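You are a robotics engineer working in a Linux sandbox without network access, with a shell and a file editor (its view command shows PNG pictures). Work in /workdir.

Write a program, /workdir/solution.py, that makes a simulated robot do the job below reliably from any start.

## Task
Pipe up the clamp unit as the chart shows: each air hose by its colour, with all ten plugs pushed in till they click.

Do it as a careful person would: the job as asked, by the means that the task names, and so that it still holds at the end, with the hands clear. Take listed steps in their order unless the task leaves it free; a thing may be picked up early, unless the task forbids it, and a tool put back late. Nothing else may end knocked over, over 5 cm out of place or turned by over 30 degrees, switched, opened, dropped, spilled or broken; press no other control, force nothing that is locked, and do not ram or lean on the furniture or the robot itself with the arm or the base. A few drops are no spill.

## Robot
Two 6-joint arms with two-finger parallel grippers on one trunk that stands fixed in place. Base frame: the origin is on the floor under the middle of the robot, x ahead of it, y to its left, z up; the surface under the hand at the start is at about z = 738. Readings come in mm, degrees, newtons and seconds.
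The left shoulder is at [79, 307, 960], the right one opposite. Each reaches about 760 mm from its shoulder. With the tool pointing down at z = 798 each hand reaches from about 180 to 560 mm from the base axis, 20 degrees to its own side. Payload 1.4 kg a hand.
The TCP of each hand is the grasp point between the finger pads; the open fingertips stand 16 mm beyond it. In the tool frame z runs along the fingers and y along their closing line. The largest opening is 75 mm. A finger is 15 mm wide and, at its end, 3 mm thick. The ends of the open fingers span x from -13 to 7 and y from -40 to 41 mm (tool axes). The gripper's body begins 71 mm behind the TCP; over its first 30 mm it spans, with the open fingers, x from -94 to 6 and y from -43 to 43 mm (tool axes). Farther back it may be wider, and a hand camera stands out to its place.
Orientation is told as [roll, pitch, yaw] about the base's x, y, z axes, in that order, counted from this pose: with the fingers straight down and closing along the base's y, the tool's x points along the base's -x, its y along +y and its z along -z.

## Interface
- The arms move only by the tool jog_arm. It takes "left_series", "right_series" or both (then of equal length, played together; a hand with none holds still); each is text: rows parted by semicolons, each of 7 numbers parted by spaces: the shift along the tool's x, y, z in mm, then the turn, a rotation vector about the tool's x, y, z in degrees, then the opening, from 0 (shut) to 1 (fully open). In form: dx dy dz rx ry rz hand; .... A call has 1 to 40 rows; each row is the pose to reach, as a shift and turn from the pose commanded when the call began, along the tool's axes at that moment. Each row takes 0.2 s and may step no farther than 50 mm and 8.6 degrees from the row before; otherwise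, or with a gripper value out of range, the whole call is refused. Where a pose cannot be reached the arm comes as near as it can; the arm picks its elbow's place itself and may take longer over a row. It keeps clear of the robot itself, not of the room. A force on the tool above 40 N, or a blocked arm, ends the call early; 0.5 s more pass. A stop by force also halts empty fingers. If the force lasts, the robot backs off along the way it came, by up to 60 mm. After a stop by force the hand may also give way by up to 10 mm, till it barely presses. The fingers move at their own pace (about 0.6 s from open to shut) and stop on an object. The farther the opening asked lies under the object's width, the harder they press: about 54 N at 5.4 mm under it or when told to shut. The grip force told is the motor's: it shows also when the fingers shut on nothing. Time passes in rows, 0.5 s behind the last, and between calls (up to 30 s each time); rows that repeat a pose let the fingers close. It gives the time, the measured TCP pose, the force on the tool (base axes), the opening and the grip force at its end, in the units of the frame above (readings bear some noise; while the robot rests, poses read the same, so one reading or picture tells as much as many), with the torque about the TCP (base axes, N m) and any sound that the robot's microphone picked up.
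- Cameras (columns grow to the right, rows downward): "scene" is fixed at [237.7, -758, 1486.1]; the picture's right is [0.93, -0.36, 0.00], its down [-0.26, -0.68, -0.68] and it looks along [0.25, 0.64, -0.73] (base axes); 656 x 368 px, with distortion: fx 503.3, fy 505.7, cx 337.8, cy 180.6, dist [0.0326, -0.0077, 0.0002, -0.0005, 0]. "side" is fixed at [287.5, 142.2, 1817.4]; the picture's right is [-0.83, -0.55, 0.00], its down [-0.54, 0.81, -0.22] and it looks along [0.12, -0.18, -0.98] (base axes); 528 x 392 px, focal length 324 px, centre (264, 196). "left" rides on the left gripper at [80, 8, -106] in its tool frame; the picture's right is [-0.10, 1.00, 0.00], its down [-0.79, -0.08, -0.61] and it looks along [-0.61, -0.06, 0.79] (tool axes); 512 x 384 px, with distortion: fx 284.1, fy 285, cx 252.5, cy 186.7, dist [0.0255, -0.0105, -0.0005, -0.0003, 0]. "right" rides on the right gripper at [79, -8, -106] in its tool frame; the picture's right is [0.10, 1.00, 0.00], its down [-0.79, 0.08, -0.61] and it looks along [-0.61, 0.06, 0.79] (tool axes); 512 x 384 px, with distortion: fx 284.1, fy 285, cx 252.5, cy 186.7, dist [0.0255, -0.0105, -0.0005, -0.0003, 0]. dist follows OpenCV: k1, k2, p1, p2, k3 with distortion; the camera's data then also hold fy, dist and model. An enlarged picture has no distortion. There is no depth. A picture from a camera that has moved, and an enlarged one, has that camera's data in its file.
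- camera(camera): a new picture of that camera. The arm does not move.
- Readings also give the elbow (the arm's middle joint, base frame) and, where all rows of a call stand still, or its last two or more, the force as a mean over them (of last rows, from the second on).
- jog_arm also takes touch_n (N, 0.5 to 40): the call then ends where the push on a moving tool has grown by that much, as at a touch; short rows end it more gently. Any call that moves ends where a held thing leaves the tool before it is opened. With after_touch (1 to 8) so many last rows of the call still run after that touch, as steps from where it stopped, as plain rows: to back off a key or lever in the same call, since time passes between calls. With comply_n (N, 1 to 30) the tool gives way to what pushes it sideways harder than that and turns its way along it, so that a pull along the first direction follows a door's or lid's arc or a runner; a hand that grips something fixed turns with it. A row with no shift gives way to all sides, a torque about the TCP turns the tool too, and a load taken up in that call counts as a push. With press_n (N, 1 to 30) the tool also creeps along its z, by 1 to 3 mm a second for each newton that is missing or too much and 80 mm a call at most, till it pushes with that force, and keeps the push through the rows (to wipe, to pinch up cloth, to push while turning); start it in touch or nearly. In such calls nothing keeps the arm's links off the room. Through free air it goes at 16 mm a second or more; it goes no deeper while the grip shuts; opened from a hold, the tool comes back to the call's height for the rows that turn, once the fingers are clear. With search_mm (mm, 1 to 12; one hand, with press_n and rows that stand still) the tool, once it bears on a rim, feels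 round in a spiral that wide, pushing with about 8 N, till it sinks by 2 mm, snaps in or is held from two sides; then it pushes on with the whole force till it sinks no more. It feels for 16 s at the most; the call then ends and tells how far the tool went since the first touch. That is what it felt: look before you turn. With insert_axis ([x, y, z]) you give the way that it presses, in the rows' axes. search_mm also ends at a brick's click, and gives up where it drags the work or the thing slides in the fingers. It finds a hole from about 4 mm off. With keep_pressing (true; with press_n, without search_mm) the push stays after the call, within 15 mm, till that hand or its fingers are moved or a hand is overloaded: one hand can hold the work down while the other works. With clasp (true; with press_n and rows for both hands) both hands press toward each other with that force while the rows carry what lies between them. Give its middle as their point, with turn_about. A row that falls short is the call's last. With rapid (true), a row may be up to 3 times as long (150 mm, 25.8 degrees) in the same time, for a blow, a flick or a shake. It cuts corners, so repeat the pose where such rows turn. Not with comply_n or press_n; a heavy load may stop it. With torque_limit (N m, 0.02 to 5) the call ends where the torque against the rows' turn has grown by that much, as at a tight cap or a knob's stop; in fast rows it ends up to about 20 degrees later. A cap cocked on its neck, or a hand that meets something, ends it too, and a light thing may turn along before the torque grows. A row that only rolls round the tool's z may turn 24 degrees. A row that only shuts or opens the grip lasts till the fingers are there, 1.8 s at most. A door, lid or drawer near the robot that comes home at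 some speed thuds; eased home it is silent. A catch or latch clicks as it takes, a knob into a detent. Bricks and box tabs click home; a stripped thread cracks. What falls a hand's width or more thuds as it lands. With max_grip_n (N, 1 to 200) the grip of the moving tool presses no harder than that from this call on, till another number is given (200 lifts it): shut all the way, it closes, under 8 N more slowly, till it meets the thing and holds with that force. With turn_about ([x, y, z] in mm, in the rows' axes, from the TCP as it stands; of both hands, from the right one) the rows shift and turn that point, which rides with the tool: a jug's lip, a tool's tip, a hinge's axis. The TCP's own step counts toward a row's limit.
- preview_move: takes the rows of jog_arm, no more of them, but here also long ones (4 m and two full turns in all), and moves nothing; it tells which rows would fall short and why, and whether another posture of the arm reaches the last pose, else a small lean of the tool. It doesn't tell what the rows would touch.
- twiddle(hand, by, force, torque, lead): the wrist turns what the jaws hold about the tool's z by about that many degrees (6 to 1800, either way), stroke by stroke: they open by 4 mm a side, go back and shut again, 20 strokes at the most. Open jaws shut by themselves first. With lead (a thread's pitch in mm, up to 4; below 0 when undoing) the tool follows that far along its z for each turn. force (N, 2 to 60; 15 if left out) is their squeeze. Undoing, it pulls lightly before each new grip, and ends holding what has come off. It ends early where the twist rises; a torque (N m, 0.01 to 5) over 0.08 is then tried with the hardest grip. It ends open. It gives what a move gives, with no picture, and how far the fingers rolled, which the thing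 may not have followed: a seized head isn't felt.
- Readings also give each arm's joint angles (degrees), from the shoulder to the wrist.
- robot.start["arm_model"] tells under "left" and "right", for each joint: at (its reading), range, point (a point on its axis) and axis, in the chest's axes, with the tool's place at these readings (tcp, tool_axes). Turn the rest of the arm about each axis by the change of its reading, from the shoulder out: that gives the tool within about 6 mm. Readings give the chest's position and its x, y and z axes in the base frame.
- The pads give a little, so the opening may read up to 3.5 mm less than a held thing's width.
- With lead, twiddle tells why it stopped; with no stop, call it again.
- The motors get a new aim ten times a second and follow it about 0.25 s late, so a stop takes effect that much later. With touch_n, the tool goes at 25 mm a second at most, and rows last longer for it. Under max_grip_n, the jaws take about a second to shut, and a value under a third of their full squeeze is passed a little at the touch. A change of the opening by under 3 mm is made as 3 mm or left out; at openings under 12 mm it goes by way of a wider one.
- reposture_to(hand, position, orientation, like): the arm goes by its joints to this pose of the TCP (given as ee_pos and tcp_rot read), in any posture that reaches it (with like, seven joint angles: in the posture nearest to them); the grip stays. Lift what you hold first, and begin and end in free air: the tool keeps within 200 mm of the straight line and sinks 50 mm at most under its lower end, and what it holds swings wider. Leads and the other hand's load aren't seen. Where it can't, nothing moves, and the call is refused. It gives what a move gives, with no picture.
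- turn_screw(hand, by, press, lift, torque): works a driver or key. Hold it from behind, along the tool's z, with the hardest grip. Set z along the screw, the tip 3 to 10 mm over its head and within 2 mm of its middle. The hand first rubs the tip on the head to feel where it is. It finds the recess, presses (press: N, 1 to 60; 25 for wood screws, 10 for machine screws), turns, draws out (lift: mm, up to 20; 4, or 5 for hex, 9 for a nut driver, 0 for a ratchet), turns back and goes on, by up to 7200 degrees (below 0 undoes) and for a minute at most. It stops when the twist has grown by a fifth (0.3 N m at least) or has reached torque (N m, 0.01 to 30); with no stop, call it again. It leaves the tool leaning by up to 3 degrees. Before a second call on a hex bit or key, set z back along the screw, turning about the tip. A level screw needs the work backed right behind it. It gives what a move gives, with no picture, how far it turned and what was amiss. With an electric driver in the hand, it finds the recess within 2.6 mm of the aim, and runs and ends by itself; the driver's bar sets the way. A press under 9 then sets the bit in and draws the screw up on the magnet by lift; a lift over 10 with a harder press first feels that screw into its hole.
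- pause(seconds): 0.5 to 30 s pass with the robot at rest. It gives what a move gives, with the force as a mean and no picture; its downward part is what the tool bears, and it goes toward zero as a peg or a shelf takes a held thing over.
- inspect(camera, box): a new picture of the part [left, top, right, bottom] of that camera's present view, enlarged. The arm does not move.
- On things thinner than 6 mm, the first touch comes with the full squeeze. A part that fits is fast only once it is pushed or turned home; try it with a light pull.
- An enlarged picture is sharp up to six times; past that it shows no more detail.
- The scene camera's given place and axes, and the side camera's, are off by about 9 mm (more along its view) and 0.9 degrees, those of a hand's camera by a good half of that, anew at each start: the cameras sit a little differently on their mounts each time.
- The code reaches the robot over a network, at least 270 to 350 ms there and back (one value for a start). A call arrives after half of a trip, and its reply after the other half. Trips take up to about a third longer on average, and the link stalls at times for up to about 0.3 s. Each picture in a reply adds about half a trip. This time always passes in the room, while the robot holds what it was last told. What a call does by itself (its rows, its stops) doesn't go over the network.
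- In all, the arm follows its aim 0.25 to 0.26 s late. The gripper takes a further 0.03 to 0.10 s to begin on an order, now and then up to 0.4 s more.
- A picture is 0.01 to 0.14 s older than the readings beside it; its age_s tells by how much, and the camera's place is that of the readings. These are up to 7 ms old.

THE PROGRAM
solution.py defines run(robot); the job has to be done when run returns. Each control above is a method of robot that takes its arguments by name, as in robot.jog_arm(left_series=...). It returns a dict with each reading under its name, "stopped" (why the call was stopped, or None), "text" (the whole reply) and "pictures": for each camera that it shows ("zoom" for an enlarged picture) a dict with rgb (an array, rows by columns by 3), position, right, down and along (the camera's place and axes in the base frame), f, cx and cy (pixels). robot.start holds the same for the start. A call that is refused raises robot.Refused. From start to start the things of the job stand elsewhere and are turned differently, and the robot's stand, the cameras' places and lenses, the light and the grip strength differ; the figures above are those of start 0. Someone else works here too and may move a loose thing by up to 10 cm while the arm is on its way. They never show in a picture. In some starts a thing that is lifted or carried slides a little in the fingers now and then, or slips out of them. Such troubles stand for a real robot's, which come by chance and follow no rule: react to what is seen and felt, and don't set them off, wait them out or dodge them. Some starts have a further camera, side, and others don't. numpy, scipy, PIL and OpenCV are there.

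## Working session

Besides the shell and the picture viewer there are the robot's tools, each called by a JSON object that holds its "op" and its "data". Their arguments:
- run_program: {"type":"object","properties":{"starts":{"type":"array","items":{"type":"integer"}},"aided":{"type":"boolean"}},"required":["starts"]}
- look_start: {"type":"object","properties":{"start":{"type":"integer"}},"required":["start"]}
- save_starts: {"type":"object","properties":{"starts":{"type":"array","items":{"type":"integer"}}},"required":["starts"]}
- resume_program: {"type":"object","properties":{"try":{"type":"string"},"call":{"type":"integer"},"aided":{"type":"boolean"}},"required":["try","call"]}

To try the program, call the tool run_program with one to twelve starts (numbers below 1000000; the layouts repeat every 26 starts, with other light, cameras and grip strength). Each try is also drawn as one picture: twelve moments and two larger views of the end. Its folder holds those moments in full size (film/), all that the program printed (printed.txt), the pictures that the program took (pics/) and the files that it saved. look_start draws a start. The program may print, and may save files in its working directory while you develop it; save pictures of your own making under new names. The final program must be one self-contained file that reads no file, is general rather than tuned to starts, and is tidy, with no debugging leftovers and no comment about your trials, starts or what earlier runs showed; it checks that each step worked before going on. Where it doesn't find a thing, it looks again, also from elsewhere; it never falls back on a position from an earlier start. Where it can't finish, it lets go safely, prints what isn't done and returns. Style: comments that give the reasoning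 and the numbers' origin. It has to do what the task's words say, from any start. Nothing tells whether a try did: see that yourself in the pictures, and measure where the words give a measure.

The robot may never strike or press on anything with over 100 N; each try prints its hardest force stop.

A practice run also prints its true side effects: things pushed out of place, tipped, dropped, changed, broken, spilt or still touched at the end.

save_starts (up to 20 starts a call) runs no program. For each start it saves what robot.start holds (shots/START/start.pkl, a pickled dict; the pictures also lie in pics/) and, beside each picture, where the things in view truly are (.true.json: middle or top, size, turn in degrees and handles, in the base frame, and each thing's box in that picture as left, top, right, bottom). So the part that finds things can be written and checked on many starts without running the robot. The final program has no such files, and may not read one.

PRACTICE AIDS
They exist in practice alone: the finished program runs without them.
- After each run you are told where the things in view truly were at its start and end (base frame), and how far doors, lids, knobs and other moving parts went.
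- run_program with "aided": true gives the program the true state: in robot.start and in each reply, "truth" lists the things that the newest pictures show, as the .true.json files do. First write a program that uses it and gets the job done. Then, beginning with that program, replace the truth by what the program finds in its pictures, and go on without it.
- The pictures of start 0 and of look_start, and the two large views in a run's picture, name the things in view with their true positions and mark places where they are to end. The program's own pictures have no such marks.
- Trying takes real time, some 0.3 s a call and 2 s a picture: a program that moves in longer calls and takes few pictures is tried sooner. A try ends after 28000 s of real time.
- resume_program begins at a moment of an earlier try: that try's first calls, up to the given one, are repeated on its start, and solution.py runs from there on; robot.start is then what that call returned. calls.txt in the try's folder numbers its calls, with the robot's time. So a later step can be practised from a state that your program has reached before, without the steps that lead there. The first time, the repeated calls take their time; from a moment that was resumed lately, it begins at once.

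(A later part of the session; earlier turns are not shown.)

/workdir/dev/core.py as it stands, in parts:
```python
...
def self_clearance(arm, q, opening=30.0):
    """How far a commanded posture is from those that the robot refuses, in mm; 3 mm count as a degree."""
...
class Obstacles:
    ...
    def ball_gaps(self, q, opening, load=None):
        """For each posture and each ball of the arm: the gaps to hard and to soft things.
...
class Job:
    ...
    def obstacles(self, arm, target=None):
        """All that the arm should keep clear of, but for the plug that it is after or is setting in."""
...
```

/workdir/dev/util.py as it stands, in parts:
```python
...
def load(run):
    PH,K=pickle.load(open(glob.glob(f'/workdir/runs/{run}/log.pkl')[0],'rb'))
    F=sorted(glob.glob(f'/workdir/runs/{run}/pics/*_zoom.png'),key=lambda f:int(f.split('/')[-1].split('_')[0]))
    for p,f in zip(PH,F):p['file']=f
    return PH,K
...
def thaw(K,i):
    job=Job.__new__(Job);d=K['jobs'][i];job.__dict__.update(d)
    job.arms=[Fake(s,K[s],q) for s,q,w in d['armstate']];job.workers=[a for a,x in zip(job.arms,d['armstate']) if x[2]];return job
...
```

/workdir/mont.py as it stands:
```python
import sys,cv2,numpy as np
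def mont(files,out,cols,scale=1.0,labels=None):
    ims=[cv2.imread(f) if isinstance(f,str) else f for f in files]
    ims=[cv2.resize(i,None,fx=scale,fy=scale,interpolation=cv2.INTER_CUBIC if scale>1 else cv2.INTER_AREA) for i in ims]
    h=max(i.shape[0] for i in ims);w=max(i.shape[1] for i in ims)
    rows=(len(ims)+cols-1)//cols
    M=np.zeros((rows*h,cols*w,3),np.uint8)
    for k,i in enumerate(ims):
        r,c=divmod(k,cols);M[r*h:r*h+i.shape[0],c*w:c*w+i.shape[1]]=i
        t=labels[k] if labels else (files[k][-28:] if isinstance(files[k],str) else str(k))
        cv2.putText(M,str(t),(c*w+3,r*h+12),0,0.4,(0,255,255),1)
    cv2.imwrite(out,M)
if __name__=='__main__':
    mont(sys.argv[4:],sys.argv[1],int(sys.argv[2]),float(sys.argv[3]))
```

View /workdir/v/a.png

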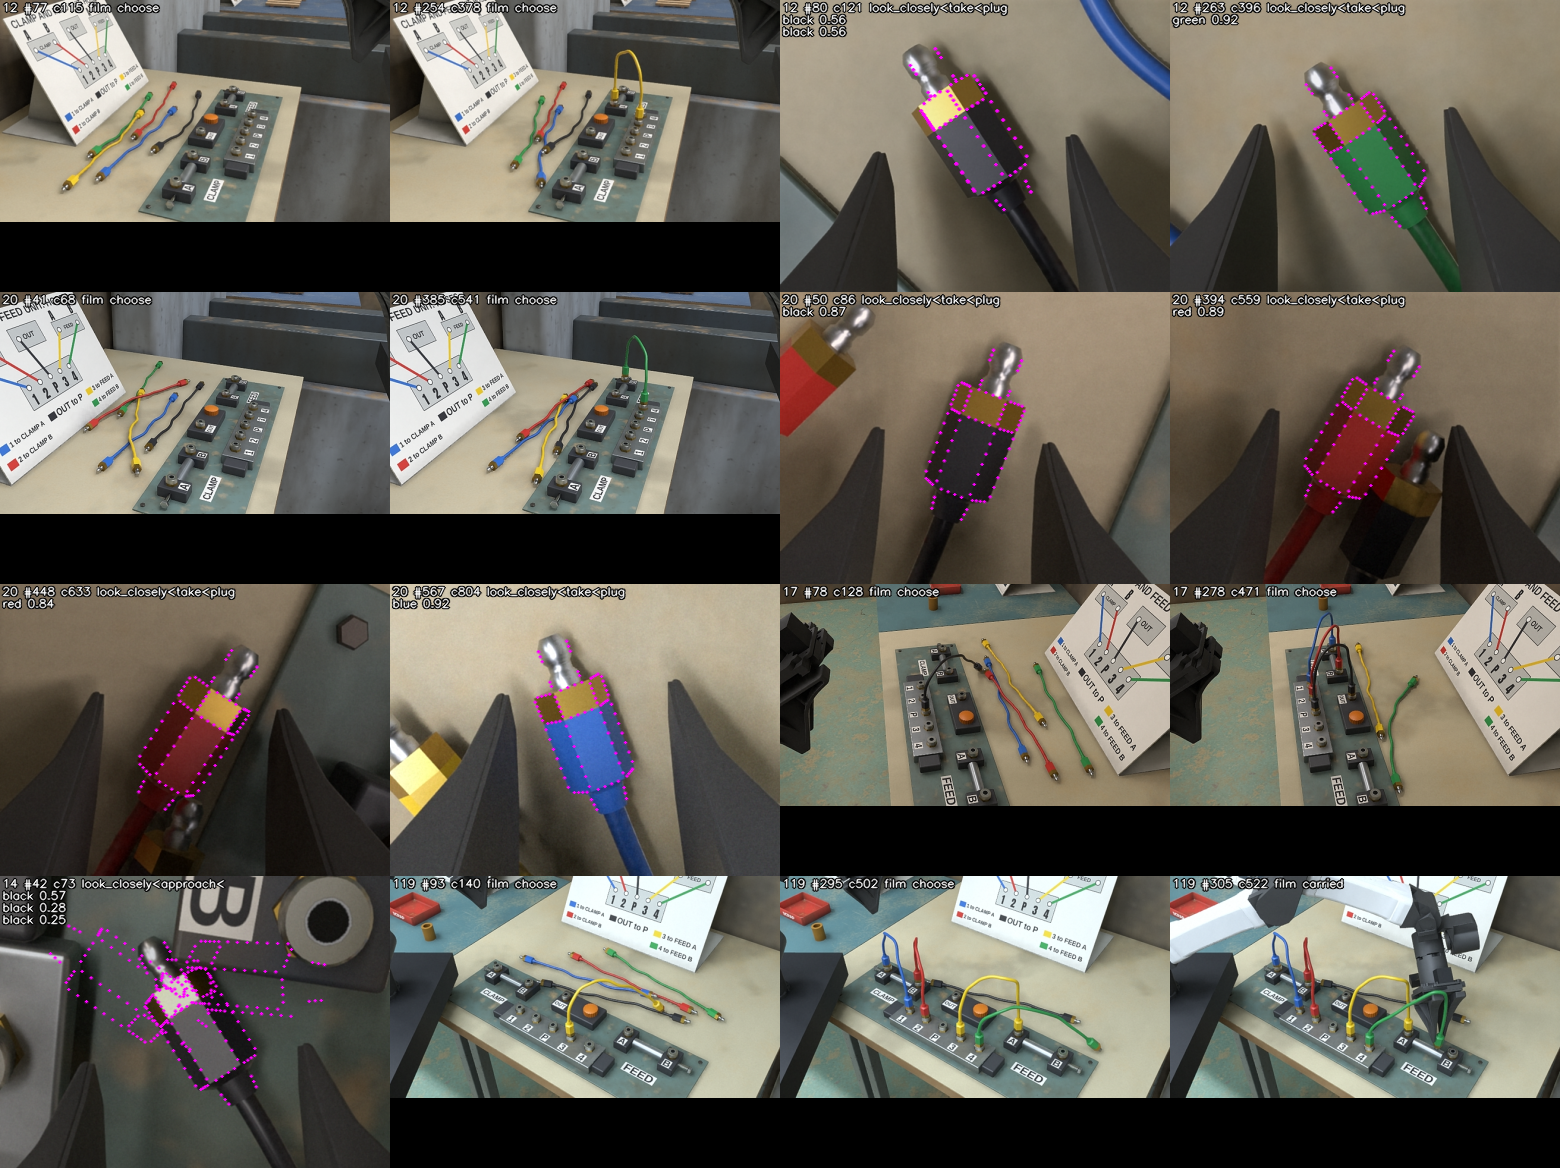

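```bash
cd /workdir/dev && cat > t.py <<'E'
from util import *
for s,cs in((12,(396,431,511,644)),(20,(86,188,145,804)),(102,(154,511,549)),(119,(530,540,600)),(24,(241,321))):
    PH,K=load('030_start%d'%s)
    for c in cs:
        ph=[p for p in PH if p['call']<=c and 'tool' in p][-1];p,R=ph['tool'];w=ph['width']
        job=thaw(K,[i for i,j in enumerate(K['jobs']) if j['n']<=c][-1]);arm=job.arms[ph['side']=='right']
        C=np.array([[-6,sd*(w/2+2.5),16.3] for sd in(-1,1)]);z=(p+C@R.T)[:,2]
        h,so=job.obstacles(arm).ball_gaps(ph['q'][None],w);h=h[0];so=so[0];o=np.argsort(h)[:4];o2=np.argsort(so)[:3]
        print(s,ph['call'],ph['tag'][:16],'q',ph['q'].round(),'tips z',z,'roll %.0f'%np.degrees(np.arcsin(R[2,1])),'hard',o,h[o].round(),'soft',o2,so[o2].round(),'F',ph['force'],'self %.0f'%self_clearance(arm,ph['q']))
E
python3 t.py;  t(){ awk -v a=$2 -v b=$3 '$1>=a && $1<=b' ../runs/030_start$1/trace.txt | cut -c12-150 | sed 's/  */ /g'; }; t 119 519 534;t 102 136 155
```

```text
12 396 look_closely<tak q [ 16.  79.  36.  52. 121. -98.] tips z [ 3.9 11.4] roll 9 hard [ 6  7 17  9] [ 5.  9. 12. 12.] soft [ 9 17 20] [3. 6. 9.] F [1.  1.2 1.3] self 59
12 431 look_closely<tak q [ 16.  77.  39.  49. 120. -99.] tips z [ 4.5 13. ] roll 10 hard [ 6  7  9 17] [ 6. 10. 13. 14.] soft [7 6 9] [6. 7. 8.] F [ 8.5 -4.8  2.2] self 58
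12 511 look_closely<tak q [  21.   75.   45.   32.  115. -109.] tips z [15.1  3.3] roll -16 hard [17 18 20  6] [ 5.  9. 12. 15.] soft [17 18 22] [4. 5. 6.] F [-1.4 -3.8  0. ] self 26
12 644 look_closely<tak q [  16.   76.   40.   48.  117. -101.] tips z [ 3.1 11.2] roll 10 hard [ 6  7 17  9] [ 5.  8. 12. 12.] soft [ 9  7 17] [4. 7. 8.] F [5.6 0.  0. ] self 50
20 86 look_closely<tak q [ 23.  77.  38.  58. 120. -80.] tips z [15.8  7.4] roll -11 hard [25 17 18 22] [ 9.  9. 13. 14.] soft [17 18  6] [6. 6. 9.] F [7.3 5.8 4.6] self 89
20 188 look_closely<tak q [ 23.  73.  46.  54. 121. -81.] tips z [19.8 11.2] roll -11 hard [25 22 17 24] [ 6. 12. 13. 15.] soft [ 6 17 18] [ 9. 11. 12.] F [7.9 5.5 6.2] self 101
20 145 look_closely<tak q [ 25.  77.  42.  45. 122. -92.] tips z [ 4.4 18.4] roll 17 hard [ 6 14  7  9] [ 6.  6. 10. 13.] soft [ 6  7 17] [ 5.  5. 12.] F [-4.   4.3 -0.7] self 79
20 804 look_closely<tak q [  20.   76.   42.   41.  114. -111.] tips z [ 6.  14.8] roll 12 hard [ 6  7 14 17] [ 8. 11. 12. 15.] soft [9 7 6] [0. 3. 3.] F [-0.3  1.4  1. ] self 20
102 154 look_closely<tak q [ -13.   47.   91.   21.   62. -110.] tips z [23.7  2.5] roll -26 hard [18 17 19  7] [-0.  2. 11. 19.] soft [19 22 20] [-5. -4. -4.] F [-8.9 -1.3  9.2] self 23
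102 511 look_closely<tak q [ -20.   50.   91.   19.   40. -101.] tips z [27.3  7.2] roll -25 hard [18 17 19 28] [ 0.  6.  8. 15.] soft [22 20  7] [-6. -0. -0.] F [-5.7  0.5  7.6] self 52
102 549 look_closely<tak q [ -17.   49.   91.   17.   48. -102.] tips z [28.2  6.5] roll -27 hard [18 17 19  7] [ 1.  5. 10. 21.] soft [20 22  7] [-4. -3.  0.] F [-6.3 -2.7  6.2] self 49
119 529 check_hold<sight q [ -4.  66.  49.  48.  37. -67.] tips z [55.3 54.1] roll -4 hard [12 18 17 15] [10. 11. 14. 17.] soft [11 13 20] [-4. -3.  2.] F [ 7.7  5.3 -2.1] self 105
119 538 check_hold<enter q [ 15.  39.  97.  16. 118.  14.] tips z [51.3 57. ] roll 17 hard [17 18 20  6] [ 4. 10. 11. 13.] soft [24  3 22] [-9. -8. -5.] F [-11.5   0.3  10.5] self 87
119 598 check_hold<set_i q [ -5.  78.  21.  77.  37. -82.] tips z [68.5 67.4] roll -3 hard [12 10 18 17] [18. 26. 29. 31.] soft [11 20 21] [-9. -4. -1.] F [ 5.3  1.7 -6.2] self 33
24 241 look_closely<tak q [ 27.  75.  49.  13.  78. -96.] tips z [ 6.1 32.1] roll 45 hard [7 6 8 9] [ 7.  7. 15. 18.] soft [9 8 6] [6. 7. 9.] F [-12.1   8.3   4.8] self 65
24 321 look_closely<tak q [  33.   76.   42.   27.   88. -103.] tips z [23.7  1.2] roll -32 hard [17 18 19 20] [ 2.  3. 14. 15.] soft [24 21 18] [4. 6. 8.] F [-10.8  -7.9   2.3] self 45
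 move lift<set_in<plug_in 1 l [ -5. 64. 60. 18. 39. -98.] [ 142. -264. 71.] err [-1.3 1.7 -5.7]
 hold #304 [-2.7 0. -0.3] slant 55.8 y -0.8 s0.65 w14.6
 move go<carry<set_in 3 l [ -4. 67. 45. 57. 40. -69.] [ 74. -199. 67.] err [ -9.8 24.8 -40.4]
 hold #306 [-2.6 -0.1 -0.3] slant 56.1 y -0.6 s0.67 w14.6
 move enter<set_in<plug_in 1 l [ -4. 67. 49. 50. 38. -67.] [ 79. -208. 59.] err [ -4.6 16. -19.7]
 hold #307 [-2.6 -0.1 -0.3] slant 56.7 y -0.5 s0.67 w14.6
 port [0.5 0.6 2.2] f0.72 TIP [-11.5 -16.4 -13.6] lean [3.4 3.2] F [-1.5 7.8 -2.8]
 creep [ 0. -1.1 0. -5. -2.6 1.9] err [ -6.5 16.7 -18.7]
 hold #308 [-2.6 -0.1 -0.3] slant 56.6 y -0.5 s0.69 w14.6
 port [1.3 0.2 2.3] f0.70 TIP [-10.8 -16.4 -13.5] lean [2.8 3.3] F [-3.1 3.7 -3.5]
 creep [ 0. -1.1 0. -4.9 -2.4 1.6] err [ -6. 16.9 -18.5]
 hold #309 [-2.6 -0.1 -0.3] slant 56.7 y -0.4 s0.69 w14.6
 port [1.6 0.2 2.5] f0.66 TIP [-10.7 -16.5 -13.6] lean [2.5 3.5] F [-3. 8.9 -2. ]
 creep [ 0. -1.1 0. -4.8 -2.4 1.5] err [ -5.7 17.2 -18.8]
 hold #310 [-2.6 -0.1 -0.3] slant 56.7 y -0.4 s0.69 w14.6
 port [1.3 0.2 2.7] f0.65 TIP [-10.5 -16.6 -13.7] lean [1.8 3.7] F [-2.1 8.6 -2.2]
# something keeps the green plug from port FEED B
 move lift<set_in<plug_in 1 l [ -4. 66. 48. 55. 37. -68.] [ 70. -194. 66.] err [ -8.2 14.8 -22.9]
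 move lift<set_in<plug_in 1 l [ -4. 66. 46. 61. 39. -69.] [ 67. -184. 71.] err [ -2.6 9.3 -20.2]
 hold #311 [-2.5 -0.1 -0.3] slant 56.3 y -0.4 s0.70 w14.6
choose cost 65 short 0.0 op 43 [ -16. 46. 95. 18. 55. -107.] [207. 164. 16.]
# taking the red hose to port CLAMP B with the right arm
 move go<approach<plug_in 1 r [ -18. 39. 98. 23. 55. -110.] [206. 134. 61.] err [ 1. -0.3 2.3]
 look #82 p[206.3 163.1 13.8] tilt 59 az 25 s0.70 in tool [-31.2 -9.5 -28.9]
 move approach<plug_in<step 1 r [ -14. 44. 91. 27. 62. -113.] [207. 149. 42.] err [-0.3 -0. 3.2]
 look #84 p[206.1 166.8 13.9] tilt 60 az 26 s0.73 in tool [-15.9 -1.8 -13.1]
 creep [ 1. 2.8 0. -3.8 0. 0.8] err [ 0.5 -0.5 3.3]
 look #85 p[211.1 173.2 10. ] tilt 74 az 25 s0.76 in tool [-7.3 0.1 -9. ]
 creep [ 0. 1.6 0. -3.4 -1.2 0.5] err [ 0.1 -4.5 5.1]
 look #86 p[214.7 176. 9.1] tilt 75 az 26 s0.76 in tool [-6.9 1.2 -7.6]
 creep [ 0. 1.4 0. -3. -1.4 0. ] err [-3.3 -6.9 5.7]
 look #87 p[214.8 176.2 8.9] tilt 75 az 26 s0.74 in tool [-6.8 1.1 -7.5]
 creep [ 1. 1.1 0. -2.9 1.4 0.9] err [-3. -6.8 5.7]
 look #88 p[214.6 176.8 8.9] tilt 75 az 26 s0.75 in tool [-6.8 1.5 -7. ]
 creep [ 0. 1.3 0. -2.7 -1.4 -1.1] err [-2.9 -7.3 5.7]
 look #89 p[214.6 176.9 8.9] tilt 75 az 26 s0.76 in tool [-7.1 1.4 -7. ]
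 creep [ 0.5 1.2 0. -2.7 0. -0.4] err [-3.2 -7.1 5.7]
 look #90 p[213.9 177.3 8.7] tilt 75 az 26 s0.76 in tool [-7.3 1.5 -6.9]
```

```bash
cd /workdir; ls; wc -l src/*.py
```

```text
build.py
dev
mont.py
pics
runs
shots
solution.py
src
start0
v
   93 src/a_head.py
   69 src/b_kin.py
  183 src/c_view.py
  272 src/d_plug.py
  212 src/e_arm.py
  241 src/f_world.py
  152 src/g_plan.py
  525 src/h_job.py
 1747 total
```

```bash
cd /workdir; cat src/a_head.py src/b_kin.py
```

```text
"""Pipe up the clamp unit: five air hoses, ten push-in plugs.

Each arm first calibrates its joints and its hand camera against the labels and
port holes of the unit. All further work is done in the unit's own frame. A plug
is taken from the side, so that the hand camera sees its nipple in profile; it is
measured in the fingers, set into its port by eye and pushed until it snaps in.

Lengths are in mm, angles in degrees and forces in N, unless a comment says otherwise.
"""
import copy
import functools
import itertools

import cv2
import numpy as np
from scipy.linalg import block_diag
from scipy.optimize import least_squares
from scipy.spatial.transform import Rotation

# ---------------------------------------------------------------------------
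# The unit. Its frame has the origin on the table under port P, x away from the
# robot, y to the left and z up. The sizes were measured by photogrammetry.
# ---------------------------------------------------------------------------
PORTS = {"1": (0, 92), "2": (0, 46), "P": (0, 0), "3": (0, -46), "4": (0, -92),
         "CLAMP A": (75, 235), "CLAMP B": (75, 135), "OUT": (87, 35),
         "FEED A": (75, -135), "FEED B": (75, -235)}
PORT_TOP, BLOCK_TOP, PLATE_TOP = 38.3, 25.1, 4.1
KNOB = (82, -36, 35.6)

# What the chart says, the port of the back row first.
CHART = {"black": ("OUT", "P"), "red": ("CLAMP B", "2"), "blue": ("CLAMP A", "1"),
         "yellow": ("FEED A", "3"), "green": ("FEED B", "4")}

# White labels: centre, then half the size along x and y.
LABELS = ([((-27, y, BLOCK_TOP), (8.5, 8)) for y in (92, 46, 0, -46, -92)]
          + [((52.5, y, BLOCK_TOP), (8.5, 8)) for y in (235, 135, -135, -235)]
          + [((64.5, 35, BLOCK_TOP), (8.5, 15))]
          + [((17, y, PLATE_TOP), (10, 35)) for y in (195, -195)])
HOLE_RADIUS = 4.3

UP = np.array([0.0, 0.0, 1.0])


def port_top(name):
    return np.array([*PORTS[name], PORT_TOP])


# ---------------------------------------------------------------------------
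# Small geometry. Everything takes stacks of vectors or matrices as well.
# ---------------------------------------------------------------------------
def norm(v):
    return np.linalg.norm(v, axis=-1)


def unit(v):
    v = np.asarray(v, float)
    return v / np.maximum(norm(v), 1e-9)[..., None]


def apply(R, v):
    return np.einsum("...ij,...j->...i", R, v)


def turn(vector):
    """Rotation matrix of a rotation vector in degrees."""
    vector = np.asarray(vector, float)
    flat = Rotation.from_rotvec(vector.reshape(-1, 3), degrees=True).as_matrix()
    return flat.reshape(vector.shape + (3,))


def turn_vector(R):
    return Rotation.from_matrix(R).as_rotvec(degrees=True)


def about(axis, angle):
    """Rotation matrix about the coordinate axis 0, 1 or 2; the angle is in radians."""
    c, s = np.cos(angle), np.sin(angle)
    i, j = (axis + 1) % 3, (axis + 2) % 3
    R = np.zeros(np.shape(angle) + (3, 3))
    R[..., axis, axis] = 1
    R[..., i, i], R[..., i, j], R[..., j, i], R[..., j, j] = c, -s, s, c
    return R


def angle_between(a, b):
    return np.degrees(np.arccos(np.clip(np.sum(unit(a) * unit(b), -1), -1, 1)))


def grid(*axes):
    """All combinations of the given values, one flat array for each axis."""
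    return [a.ravel().astype(float) for a in np.meshgrid(*axes, indexing="ij")]


# ---------------------------------------------------------------------------
# Kinematics in the base frame. The lengths and ranges are those of arm_model.
# ---------------------------------------------------------------------------
BASE_AXIS = np.array([60.0, -300.0, 960.2])        # right arm; the left one is its mirror image
SHOULDER, UPPER_ARM, FOREARM, WRIST = 20.0, 264.0, np.array([-60.0, 0, 245.0]), 74.2
HAND = np.array([44.0, 0, 166.1])
JOINT_LOW = np.array([-148, -88, 2, -88, 2, -118.0])
JOINT_HIGH = np.array([173, 118, 175, 88, 178, 118.0])
TOOL_DOWN = np.diag([-1.0, 1.0, -1.0])              # the tool's axes at roll = pitch = yaw = 0


def forward(sign, q):
    """TCP, tool axes, and a point on and the direction of each joint's axis.

    sign is 1 for the right arm and -1 for the left one."""
    a = np.moveaxis(np.radians(q), -1, 0)
    R1 = about(2, sign * a[0])
    R2, R3, R4 = (R1 @ about(1, angle) for angle in np.cumsum(a[1:4], 0))
    R5 = R4 @ about(0, sign * (a[4] - np.pi / 2))
    R6 = R5 @ about(2, sign * a[5])
    base = np.broadcast_to(BASE_AXIS * [1, sign, 1], R1.shape[:-1])
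    shoulder = base + SHOULDER * R1[..., 0]
    elbow = shoulder + UPPER_ARM * R2[..., 2]
    wrist = elbow + R3 @ FOREARM
    knuckle = wrist + WRIST * R4[..., 2]
    points = np.stack([base, shoulder, elbow, wrist, knuckle, knuckle], -2)
    axes = np.stack([sign * R1[..., 2], R1[..., 1], R1[..., 1], R1[..., 1],
                     sign * R5[..., 0], sign * R6[..., 2]], -2)
    return knuckle + R6 @ HAND, R6, points, axes


def inverse(sign, p, R):
    """Joint angles with the elbow up; not a number where the pose is out of reach."""
    w = p - R @ HAND - BASE_AXIS * [1, sign, 1]
    azimuth = np.arctan2(w[..., 1], w[..., 0])
    M = about(2, -azimuth) @ R
    pitch = np.arctan2(M[..., 0, 2], M[..., 2, 2]) % (2 * np.pi)
    swing = -np.arcsin(np.clip(M[..., 1, 2], -1, 1))
    N = about(0, -swing) @ about(1, -pitch) @ M
    roll = np.arctan2(N[..., 1, 0], N[..., 0, 0])
    out = np.hypot(w[..., 0], w[..., 1]) - SHOULDER - WRIST * np.sin(pitch)
    high = w[..., 2] - WRIST * np.cos(pitch)
    fore, crook = norm(FOREARM), np.arctan2(-FOREARM[0], FOREARM[2])
    cosine = (out ** 2 + high ** 2 - UPPER_ARM ** 2 - fore ** 2) / (2 * UPPER_ARM * fore)
    bend = np.arccos(np.where(abs(cosine) <= 1, cosine, np.nan))
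    lift = np.arctan2(out, high) - np.arctan2(fore * np.sin(bend), UPPER_ARM + fore * np.cos(bend))
    return np.degrees(np.stack([sign * azimuth, lift, bend + crook, pitch - lift - bend - crook,
                                sign * swing + np.pi / 2, sign * roll], -1))


def levers(sign, q, point):
    """How a point of the tool moves with each joint, in mm per radian (6 x 3)."""
    p, R, points, axes = forward(sign, q)
    return np.cross(axes, (p + R @ point)[..., None, :] - points)


def gravity_torque(sign, q):
    """Torque of the arm's own weight at each joint in N m, from rough link masses in kg."""
    _, R, points, axes = forward(sign, q)
    shoulder, elbow, wrist, knuckle = (points[..., i, :] for i in range(1, 5))
    links = [(1.5, (shoulder + elbow) / 2), (1.0, (elbow + wrist) / 2), (0.5, knuckle),
             (0.4, knuckle + 35 * R[..., 2]), (0.7, knuckle + R @ np.array([12.0, 0, 95]))]
    torque = np.zeros(np.shape(q))
    for link, (mass, centre) in enumerate(links, 2):
        moment = np.cross(centre[..., None, :] - points, -9.81e-3 * mass * UP)
        torque[..., :link] += np.sum(moment * axes, -1)[..., :link]
    return torque
```

```bash
cd /workdir; cat src/h_job.py | head -420
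```

```text
# ---------------------------------------------------------------------------
# The job.
# ---------------------------------------------------------------------------
PARKED = np.array([-12.0, -25, 112, 65, 90, 0])     # folded up over the arm's own corner of the deck
LOOKOUTS = np.array([(190, -170, 10), (190, 170, 10), (190, 0, 10), (120, 330, 10), (120, -330, 10), (0, 0, 10)], float)


def is_parked(arm):
    return abs(arm.q - PARKED).max() < 5


class Job:
    def __init__(self, robot):
        self.robot, self.sounds = robot, set()
        self.arms = [Arm(robot, side, self.sounds) for side in ("left", "right")]
        self.watchers = []                          # the fixed cameras, once posed in the unit's frame
        self.loose = {colour: [] for colour in CHART}
        self.curves = {}                            # of the hoses whose two ends are known
        self.seated = set()
        self.setbacks = []                          # arm, place and side of what has gone wrong

    # ----- Moving about -----

    def ends(self, colour):
        return [seated_plug(colour, port) for port in CHART[colour] if port in self.seated] + self.loose[colour]

    def obstacles(self, arm, target=None):
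        """All that the arm should keep clear of, but for the plug that it is after or is setting in."""
        hard, soft = [], []
        for colour in CHART:
            ends, curve = self.ends(colour), self.curves.get(colour, np.zeros((0, 3)))
            for plug in ends:
                if plug not in self.loose[colour]:  # next to a seated plug the hose hardly gives way
                    hard += [plug_balls(plug), as_balls(plug.at(HOSE_END + np.array([8, 18])), HOSE_RADIUS)]
                elif plug is not target:
                    soft.append(plug_balls(plug))
            if target is not None and target.colour == colour:
                if target not in ends and len(ends) > len(self.loose[colour]):
                    curve = hose_curve(ends[0], target)
                soft.append(as_balls(curve[norm(curve - target.p) > 60], HOSE_RADIUS + 1))
            else:                                   # the top of an arch is known to about 15 mm only
                soft.append(np.c_[curve, np.interp(curve[:, 2], (70, 170), (HOSE_RADIUS + 1, 15))])
        return Obstacles(arm, self.arms[arm is self.arms[0]], hard, soft, self.setbacks)

    def go(self, arm, q, load=None, extra_cost=None, pace=1.0):
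        if is_parked(arm):
            arm.resync()                            # a stop of the other arm may have reset this one's command
        path = self.obstacles(arm).path(arm.q, q, max(arm.opening, arm.width), load, extra_cost)
        if not arm.move(path, pace):
            raise Trouble("the %s arm was stopped on its way" % arm.side)

    def park(self, arm):
        if not is_parked(arm):
            self.go(arm, PARKED)

    # ----- Finding the unit -----

    def pose_watchers(self):
        """Pose the fixed cameras on the unit's marks. The first also tells the arms roughly where the unit is."""
        for name in ("scene", "side"):
            if name not in self.robot.start["pictures"]:
                continue
            camera = Camera(self.robot, name)
            whole = camera.photo()
            posed = find_unit(whole, Calibration.MIDDLE[2])
            if posed is None:
                continue
            if not self.watchers:
                for arm in self.arms:
                    arm.model.place_unit(whole, posed)
            camera.p, camera.R = posed.p, posed.R
            posed = (sight_marks(camera.photo(np.array([30, 0, BLOCK_TOP]), 380), 5) or [posed])[0]
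            camera.p, camera.R = posed.p, posed.R
            self.watchers.append(camera)

    def search_unit(self, arm):
        """Look for the unit from high up: first where it is thought to be, then all over the table."""
        model = arm.model
        places = [np.array([30, -60 * arm.sign, BLOCK_TOP]), np.array([30, -170 * arm.sign, BLOCK_TOP])]
        places += [model.to_unit(model.MIDDLE + [x, -arm.sign * y, 0]) for y in (0, 250, -200) for x in (50, -70)]
        for place in places:
            q, sight = viewpoints(self.obstacles(arm), place, (340, 400, 460))
            if len(q) == 0:
                continue
            self.go(arm, q[(angle_between(sight, -UP) + 0.2 * abs(q - arm.q).max(1)
                            - 4 * count_marks(arm, q)).argmin()])
            view = arm.photo()
            in_base = view.moved(model.origin + model.axes @ view.p, model.axes @ view.R)
            posed = find_unit(in_base, model.MIDDLE[2])
            sighting = posed and sight_marks(posed, 4)
            if sighting:
                for each in self.arms:
                    if each is arm or not (self.watchers or each.model.sightings):
                        each.model.place_unit(in_base, posed)
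                model.add(arm.q, *sighting)
                return True
        return False

    def calibrate(self, arm):
        """View the unit from postures as unlike as can be, which tells the joints' errors apart."""
        if not self.search_unit(arm):
            return
        obstacles = self.obstacles(arm)
        options = np.vstack([viewpoints(obstacles, np.array([20, y, BLOCK_TOP]), (240, 310))[0] for y in (-100, 0, 100)])
        options = options[(obstacles.gaps(options, 10.0)[0] > 50) & (count_marks(arm, options) >= 9)]
        chosen = [arm.q]
        for _ in range(min(8, len(options))):
            apart = norm((options[:, None] - chosen) * [1.5, 1.5, 1.5, 1, 1, 0.6]).min(1)
            chosen.append(options[apart.argmax()])
        del chosen[0]
        while chosen:
            self.go(arm, chosen.pop(int(np.argmin(abs(np.array(chosen) - arm.q).max(1)))))
            sighting = sight_marks(arm.photo(), 20)
            if sighting:
                arm.model.add(arm.q, *sighting)

    def prepare(self):
        for arm in self.arms:
            arm.opening = 0                         # shut fingers hide least of the picture
            self.park(arm)
        self.pose_watchers()
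        for arm in sorted(self.arms, key=lambda arm: arm.sign * arm.model.origin[1]):
            self.calibrate(arm)
            self.park(arm)
        self.workers = [arm for arm in self.arms if len(arm.model.sightings) >= 4]

    # ----- Finding the plugs -----

    def missing(self, colours):
        return [colour for colour in colours if len(self.ends(colour)) < 2]

    def note(self, plug):
        """Keep the best fits of this colour, one for each place."""
        if any(norm(plug.p - seated_plug(plug.colour, port).p) < 16 for port in self.seated):
            return
        kept = []
        for each in sorted(self.loose[plug.colour] + [plug], key=lambda each: -each.score):
            if all(norm(each.p - better.p) > 40 for better in kept):
                kept.append(each)
        self.loose[plug.colour] = kept[:2 - len(self.seated & set(CHART[plug.colour]))]

    def scan(self, eye, colours, place, span):
        """Spot plugs round this place, and measure each in an enlarged picture of its own."""
        wide = eye.photo(place, span)
        for colour in colours:
            for rough in spot_plugs(wide, colour, 5)[:3]:
                known = [plug.p for plug in self.ends(colour) if plug.score > 0.72 or plug not in self.loose[colour]]
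                if rough.score < 0.5 or any(norm(np.cross(p - wide.p, unit(rough.p - wide.p))) < 14 for p in known):
                    continue
                view = eye.photo(rough.p, 80)
                for guess in spot_plugs(view, colour, 2)[:1]:
                    plug = fine_fit(view, guess, resting)
                    if plug.score > 0.52:
                        self.note(plug)

    def doubtful(self, colours):
        return [colour for colour in colours
                if self.missing([colour]) or any(plug.score < 0.6 for plug in self.loose[colour])]

    def survey(self, wanted):
        """Bring plugs and hoses up to date by the fixed cameras. The hands help to look for the wanted colours."""
        for arm in self.arms:
            self.park(arm)
        for colour in CHART:
            before, self.loose[colour] = self.loose[colour], []
            for plug in before:
                fits = (refit(watcher.photo(plug.p, 80), plug, resting) for watcher in self.watchers)
                found = next((fit for fit in fits if fit.score > 0.65), None)
                if found or colour not in wanted:   # if it is not seen, it may just be hidden
                    self.note(found or Plug(colour, plug.p, plug.R, 0.5))
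        for place, watcher in itertools.product(LOOKOUTS[:5], self.watchers):
            if self.doubtful(CHART):
                self.scan(watcher, self.doubtful(CHART), place, 300)
        for colour in self.missing(wanted):         # a plug that slipped may stand in its port without being home
            for port, watcher in itertools.product(set(CHART[colour]) - self.seated, self.watchers):
                standing = refit(watcher.photo(port_top(port), 120), seated_plug(colour, port), resting)
                if standing.score > 0.7:
                    self.note(standing)
        self.search(wanted)
        self.curves = {colour: hose_curve(*self.ends(colour)) for colour in CHART if not self.missing([colour])}
        lying = [colour for colour in CHART if len(self.loose[colour]) == 2]
        if lying and self.watchers:
            view = self.watchers[0].photo(LOOKOUTS[2], 520)
            self.curves.update({colour: trace_hose(view, colour, self.curves[colour]) for colour in lying})

    def search(self, colours):
        """Look for missing plugs with the hand cameras, from a new place each time."""
        used, known = [np.zeros(3)], [plug.at(150) * [1, 1, 0] for colour in self.missing(colours)
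                                      for plug in self.ends(colour)]
        places = LOOKOUTS[np.argsort(norm(LOOKOUTS - [150, 0, 0] - known[0]))] if known else LOOKOUTS
        for place in [*places, *places[:3]]:
            if not self.missing(colours):
                break
            for arm in sorted(self.workers, key=lambda arm: norm(arm.model.shoulder() - place)):
                self.park(self.arms[arm is self.arms[0]])
                q, sight = viewpoints(self.obstacles(arm), place, (300, 380))
                if len(q):
                    eyes = arm.model.camera(q)[0]
                    repeat = np.maximum(0, 200 - norm(eyes[:, None] - used).min(1))
                    k = (abs(angle_between(sight, -UP) - 30) + 0.2 * abs(q - arm.q).max(1) + 0.4 * repeat).argmin()
                    used.append(eyes[k])
                    arm.opening = 0
                    self.go(arm, q[k])
                    self.scan(arm, self.doubtful(colours), place, 330)
                    break

    # ----- Taking a plug -----

    def options(self, colour):
        """Each arm's best way to take each plug of this hose to each of its ports, or to fetch the hose nearer."""
        back, front = CHART[colour]
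        begun = bool(self.seated & {back, front})
        for arm, port in itertools.product(self.workers, sorted({back, front} - self.seated)):
            at_port = self.obstacles(arm, seated_plug(colour, port))
            slant_costs = [best_side(at_port, ideal_hold(colour, slant), port)[1] + abs(slant - 56) / 2
                           for slant in SLANTS]
            for plug in self.loose[colour]:
                grasp = Grasp(self.obstacles(arm, plug), plug, port, slant_costs)
                # A hose that begins at the manifold leaves its free end within reach, and best on its own side.
                yield grasp.cost + (not begun) * (100 * (port == back) + 15 * (plug.axis[1] * PORTS[back][1] < 0)), grasp
        if len(self.loose[colour]) == 2:
            others = [self.curves[each] for each in CHART if each != colour and len(self.loose[each]) == 2]
            for arm in self.workers:
                rake = Rake(self.obstacles(arm), colour, self.curves[colour], others)
                yield rake.cost + 40, rake

    @functools.cache
    def crowding(self, colour, done):
        """The least cost of getting at all the open ports, if this hose comes next after those that are done."""
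        then = copy.copy(self)
        then.seated = {port for each in done for port in CHART[each]}
        then.loose = {each: [] for each in CHART}
        then.curves = {each: hose_curve(*then.ends(each)) for each in done}
        cost = 0
        for port in CHART[colour][::-1]:
            cost += min([2 * IMPOSSIBLE] + [best_side(then.obstacles(arm, seated_plug(colour, port)),
                                                      ideal_hold(colour, SLANTS[1]), port)[1] for arm in self.workers])
            then.seated.add(port)
        done |= {colour}
        return cost + min((self.crowding(each, done) for each in CHART if each not in done), default=0)

    def choose(self):
        """The cheapest next step. A begun hose is finished first; a new one should not wall in other ports."""
        done = frozenset(colour for colour in CHART if set(CHART[colour]) <= self.seated)
        delays = {colour: 0 if self.seated & set(CHART[colour]) else 300 + 3 * self.crowding(colour, done)
                  for colour in CHART if self.loose[colour]}
        least, best = np.inf, None
        for colour in sorted(delays, key=delays.get):
            if delays[colour] < least:
                for cost, option in self.options(colour):
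                    if cost < IMPOSSIBLE and cost + delays[colour] < least:
                        least, best = cost + delays[colour], option
        return best

    def fetch(self, rake):
        arm = rake.arm
        self.park(self.arms[arm is self.arms[0]])
        arm.opening = 0
        self.go(arm, rake.q[0])
        # Some 2 N keep the fingertips on the table, however the soft arm hangs.
        stroke = rake.q[1:-1] + push_lead(arm, rake.q[1:-1], GRIP_POINT, -2 * UP)
        if not (arm.move(stroke[:1], 0.2) and arm.move([*stroke[1:], rake.q[-1]], 0.25)):
            raise Trouble("the %s arm was stopped while it drew the %s hose" % (arm.side, rake.colour))

    def look_closely(self, arm, plug):
        view = arm.photo(plug.p, 75)
        found = refit(view, plug, resting)
        if found.score < 0.7:
            found = max([found] + [fine_fit(view, guess, resting) for guess in spot_plugs(view, plug.colour, 2)],
                        key=lambda fit: fit.score)
        if found.score < 0.45:
            raise Trouble("the %s plug is not seen where it was" % plug.colour)
        plug.p, plug.R, plug.score = found.p, found.R, found.score

    def approach(self, grasp):
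        """Bring the open hand near the plug. Gives the grasp as planned anew from there."""
        arm, plug = grasp.arm, grasp.plug
        self.park(self.arms[arm is self.arms[0]])
        arm.opening = grasp.opening
        for _ in range(3):
            self.go(arm, grasp.above)
            self.look_closely(arm, plug)
            grasp = Grasp(self.obstacles(arm, plug), plug, grasp.port, grasp.slant_costs, arm.q)
            if grasp.cost > IMPOSSIBLE:
                raise Trouble("the %s plug cannot be taken as it lies" % plug.colour)
            arm.opening = grasp.opening
            if abs(grasp.above - arm.q).max() < 12 and norm(arm.model.tool(grasp.above)[0] - arm.pose()[0]) < 14:
                break
        arm.move([grasp.q + 0.4 * (grasp.above - grasp.q)], 0.15)
        return grasp

    def take(self, grasp):
        """Steer the fingers round the plug by eye and shut them. Gives its pose in the tool frame."""
        arm, plug, axes = grasp.arm, grasp.plug, grasp.arm.model.tool(grasp.q)[1]
        # The depth between the pads matters most; across them, the fingers centre the plug.
        gauges = block_diag((axes @ grasp.hold.R).T / np.c_[[1.3, 3.0, 2.0]], np.eye(3) / 4)
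        for tries in range(7):
            self.look_closely(arm, plug)
            p, R = arm.pose()
            miss = np.r_[plug.p - p - R @ grasp.hold.p, turn_vector(axes @ R.T)]
            if abs(gauges[:3] @ miss).max() < 1 + tries / 6:
                break
            if norm(miss[:3]) > 35 or tries == 6:
                raise Trouble("the fingers do not get round the %s plug" % plug.colour)
            arm.steer(grasp.hold.p, miss, gauges)
        # Fingers that stand on the table have to follow it down as they shut.
        arm.grip(0, push_lead(arm, arm.q, GRIP_POINT, -1.5 * UP) * (grasp.short > 1.5))
        self.loose[plug.colour].remove(plug)
        self.curves.pop(plug.colour, None)
        return self.check_hold(arm, grasp.hold)[0]

    def lift(self, arm, height):
        """Raise the hand straight up. Gives how far it rose: held fast, it pulls with a newton for some 6 mm."""
        p, R = arm.pose()
        q = arm.model.joints(p + height * UP, R)
        if not in_range(q, 1):                      # at the end of its reach the shoulder alone has to do
            q = arm.q + np.eye(6)[1] * height / arm.sweeps(GRIP_POINT)[1, 2]
        arm.move([q], 0.25)
        return arm.pose()[0][2] - p[2]

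    def check_hold(self, arm, held, ahead=0.0):
        """Measure the plug in the fingers. The picture also shows that many mm ahead of its tip."""
        def prior(p, axis):
            return np.concatenate([(p - held.p) / [4, 2, 4], (axis - held.axis) / [0.2, 0.04, 0.2]], -1)

        if not 12 < arm.width < 19:
            raise Trouble("the fingers do not hold the %s plug: they are %.1f mm apart" % (held.colour, arm.width))
        view = arm.photo(held.out_of(*arm.pose()).at(-4 - ahead / 2), 48 + ahead)
        found = refit(view.moved(arm.model.camera_place, arm.model.camera_axes), held, prior)
        # A fit much worse than the last one means that a hose hangs in front of the camera.
        return (found if found.score > min(0.55, held.score - 0.1) else held), view

    # ----- Setting it in -----

    def carry(self, arm, held, port):
        """Bring the held plug over the port. Gives the side on which the hand lies."""
        obstacles = self.obstacles(arm, seated_plug(held.colour, port))
        far_end = next(name for name in CHART[held.colour] if name != port)
        p, R = arm.pose()
        plug = held.out_of(p, R)
        untwisted = turn(unit(np.cross(plug.axis, UP)) * angle_between(plug.axis, UP)) @ -R[:, 2] * [1, 1, 0]
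        side, cost = best_side(obstacles, held, port, untwisted if far_end in self.seated else None)
        if cost > IMPOSSIBLE or ((FINGER_CORNERS - held.p) @ held.axis).min() < COLLAR:
            raise Trouble("the %s plug cannot be set in as it is held" % held.colour)
        goal = seated_plug(held.colour, port).p
        over = arm.model.joints(*tool_for(held, goal + 50 * UP, UP, side))

        def strain(places, axes):
            """Keeps a begun hose slack, and any hose pointing up rather than down."""
            ends, directions = places + axes @ held.at(HOSE_END + 30), axes @ held.axis
            taut = norm(ends - seated_plug(held.colour, far_end).at(HOSE_END + 30)) - 180
            return 30 * np.minimum(0, directions[..., 2]) ** 2 + (far_end in self.seated) * np.maximum(0, taut) ** 2 / 50

        if far_end not in self.seated:
            # The hose arches the way its plug leans, which sets the free end down behind its own port.
            outward = heading(np.interp(PORTS[far_end][1], (-235, -135, 135, 235), (-50, -40, 40, 50)))
            for height, lean in ((130, 35), (130, 25), (100, 20), (100, 10)):
                leaning = turn(lean * np.cross(UP, outward))
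                q = arm.model.joints(*tool_for(held, goal + height * UP + 40 * outward, leaning @ UP, leaning @ side))
                if obstacles.unease(q[None], OPENING)[0] < IMPOSSIBLE:
                    self.go(arm, q, plug_balls(held), strain, 0.5)
                    break
        self.go(arm, over, plug_balls(held), strain, 0.4)
        return side

    def sight_port(self, arm, held, port):
        """Measure plug and port in one picture. Gives the hold, and the way from the tip to the port's mouth."""
        gap = held.out_of(*arm.pose()).at(TIP)[2] - PORT_TOP
        held, view = self.check_hold(arm, held, max(gap + 14, 4))
        mouth, found = find_port(view, port_top(port))
        return held, (mouth if found > 0.35 else port_top(port)) - held.out_of(*arm.pose()).at(TIP)

    def aim(self, arm, held, port, offset):
        """Steer the arc on which the shoulder lowers the tip through the port's mouth, with the plug upright.

        Gives the hold, and the shoulder's turn that puts the tip 3 mm deep."""
        for tries in range(9):
            held, miss = self.sight_port(arm, held, port)
            miss = np.r_[miss + offset, np.degrees(np.cross(arm.pose()[1] @ held.axis, UP))]
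            fall = arm.sweeps(held.at(TIP))[1]
            off_arc = np.eye(6) - np.outer(fall / fall[2], np.eye(6)[2])
            gauges = np.vstack([off_arc[:2] / 0.6, off_arc[3:5] / 1.5, np.eye(6)[2] / 5])
            errors = norm((gauges[:4] @ miss).reshape(2, 2)) / [1, 1.3]
            if errors.max() < 1 + (tries / 6) ** 2 and -20 < miss[2] < -1:
                return held, (miss[2] - 3) / fall[2]
            if tries > 2 and norm(miss[:3] + 6 * UP) > 14:
                break
            arm.steer(held.at(TIP), miss + 6 * fall / fall[2], gauges)
        raise Trouble("something keeps the %s plug from port %s" % (held.colour, port))

    def enter(self, arm, held, port, side):
        """Set the nipple into the port. One joint alone lowers it, whose arc friction cannot bend."""
        held = self.check_hold(arm, held)[0]
        for ahead, aside in ((0, 0), (0, 0), (1.3, 0), (-1.3, 0), (0, 1), (0, -1), (2.5, 0), (-2.5, 0)):
            hover = arm.model.joints(*tool_for(held, port_top(port) + (9 - TIP) * UP, UP, side))
            if not in_range(hover, 0.5) or abs(hover - arm.q).max() > 30:
                raise Trouble("the %s plug has turned too far in the fingers" % held.colour)
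            arm.move([hover], 0.15)
            held, drop = self.aim(arm, held, port, ahead * side + aside * np.cross(UP, side) - 0.7 * UP)
            arm.creep(np.eye(6)[1] * drop, free=False)
            self.press(arm, held, 4)
            held, miss = self.sight_port(arm, held, port)
            if miss[2] > 2 and norm(miss[:2]) < 4:
                return held
        raise Trouble("the %s plug did not find port %s" % (held.colour, port))

    def press(self, arm, held, force):
        """Bear down on the plug with this force, as straight as the room allows."""
        for askance in np.linspace(0, 0.2, 9):
            lead, room = bear_down(arm, arm.q, held, force, askance)
            if room > 3:
                break
        excess = overreach(arm, arm.q, arm.q + lead)
        if excess > 1.35 or room < -2:
            return False
        if excess < 1:
            return arm.play(arm.spaced([arm.q + lead], 0.4) + 3 * [arm.q + lead])
        return arm.play(arm.spaced([arm.q + lead, arm.q + 0.8 * lead / excess]))     # a jab, too short to count as blocked

    def push(self, arm, held, port):
```

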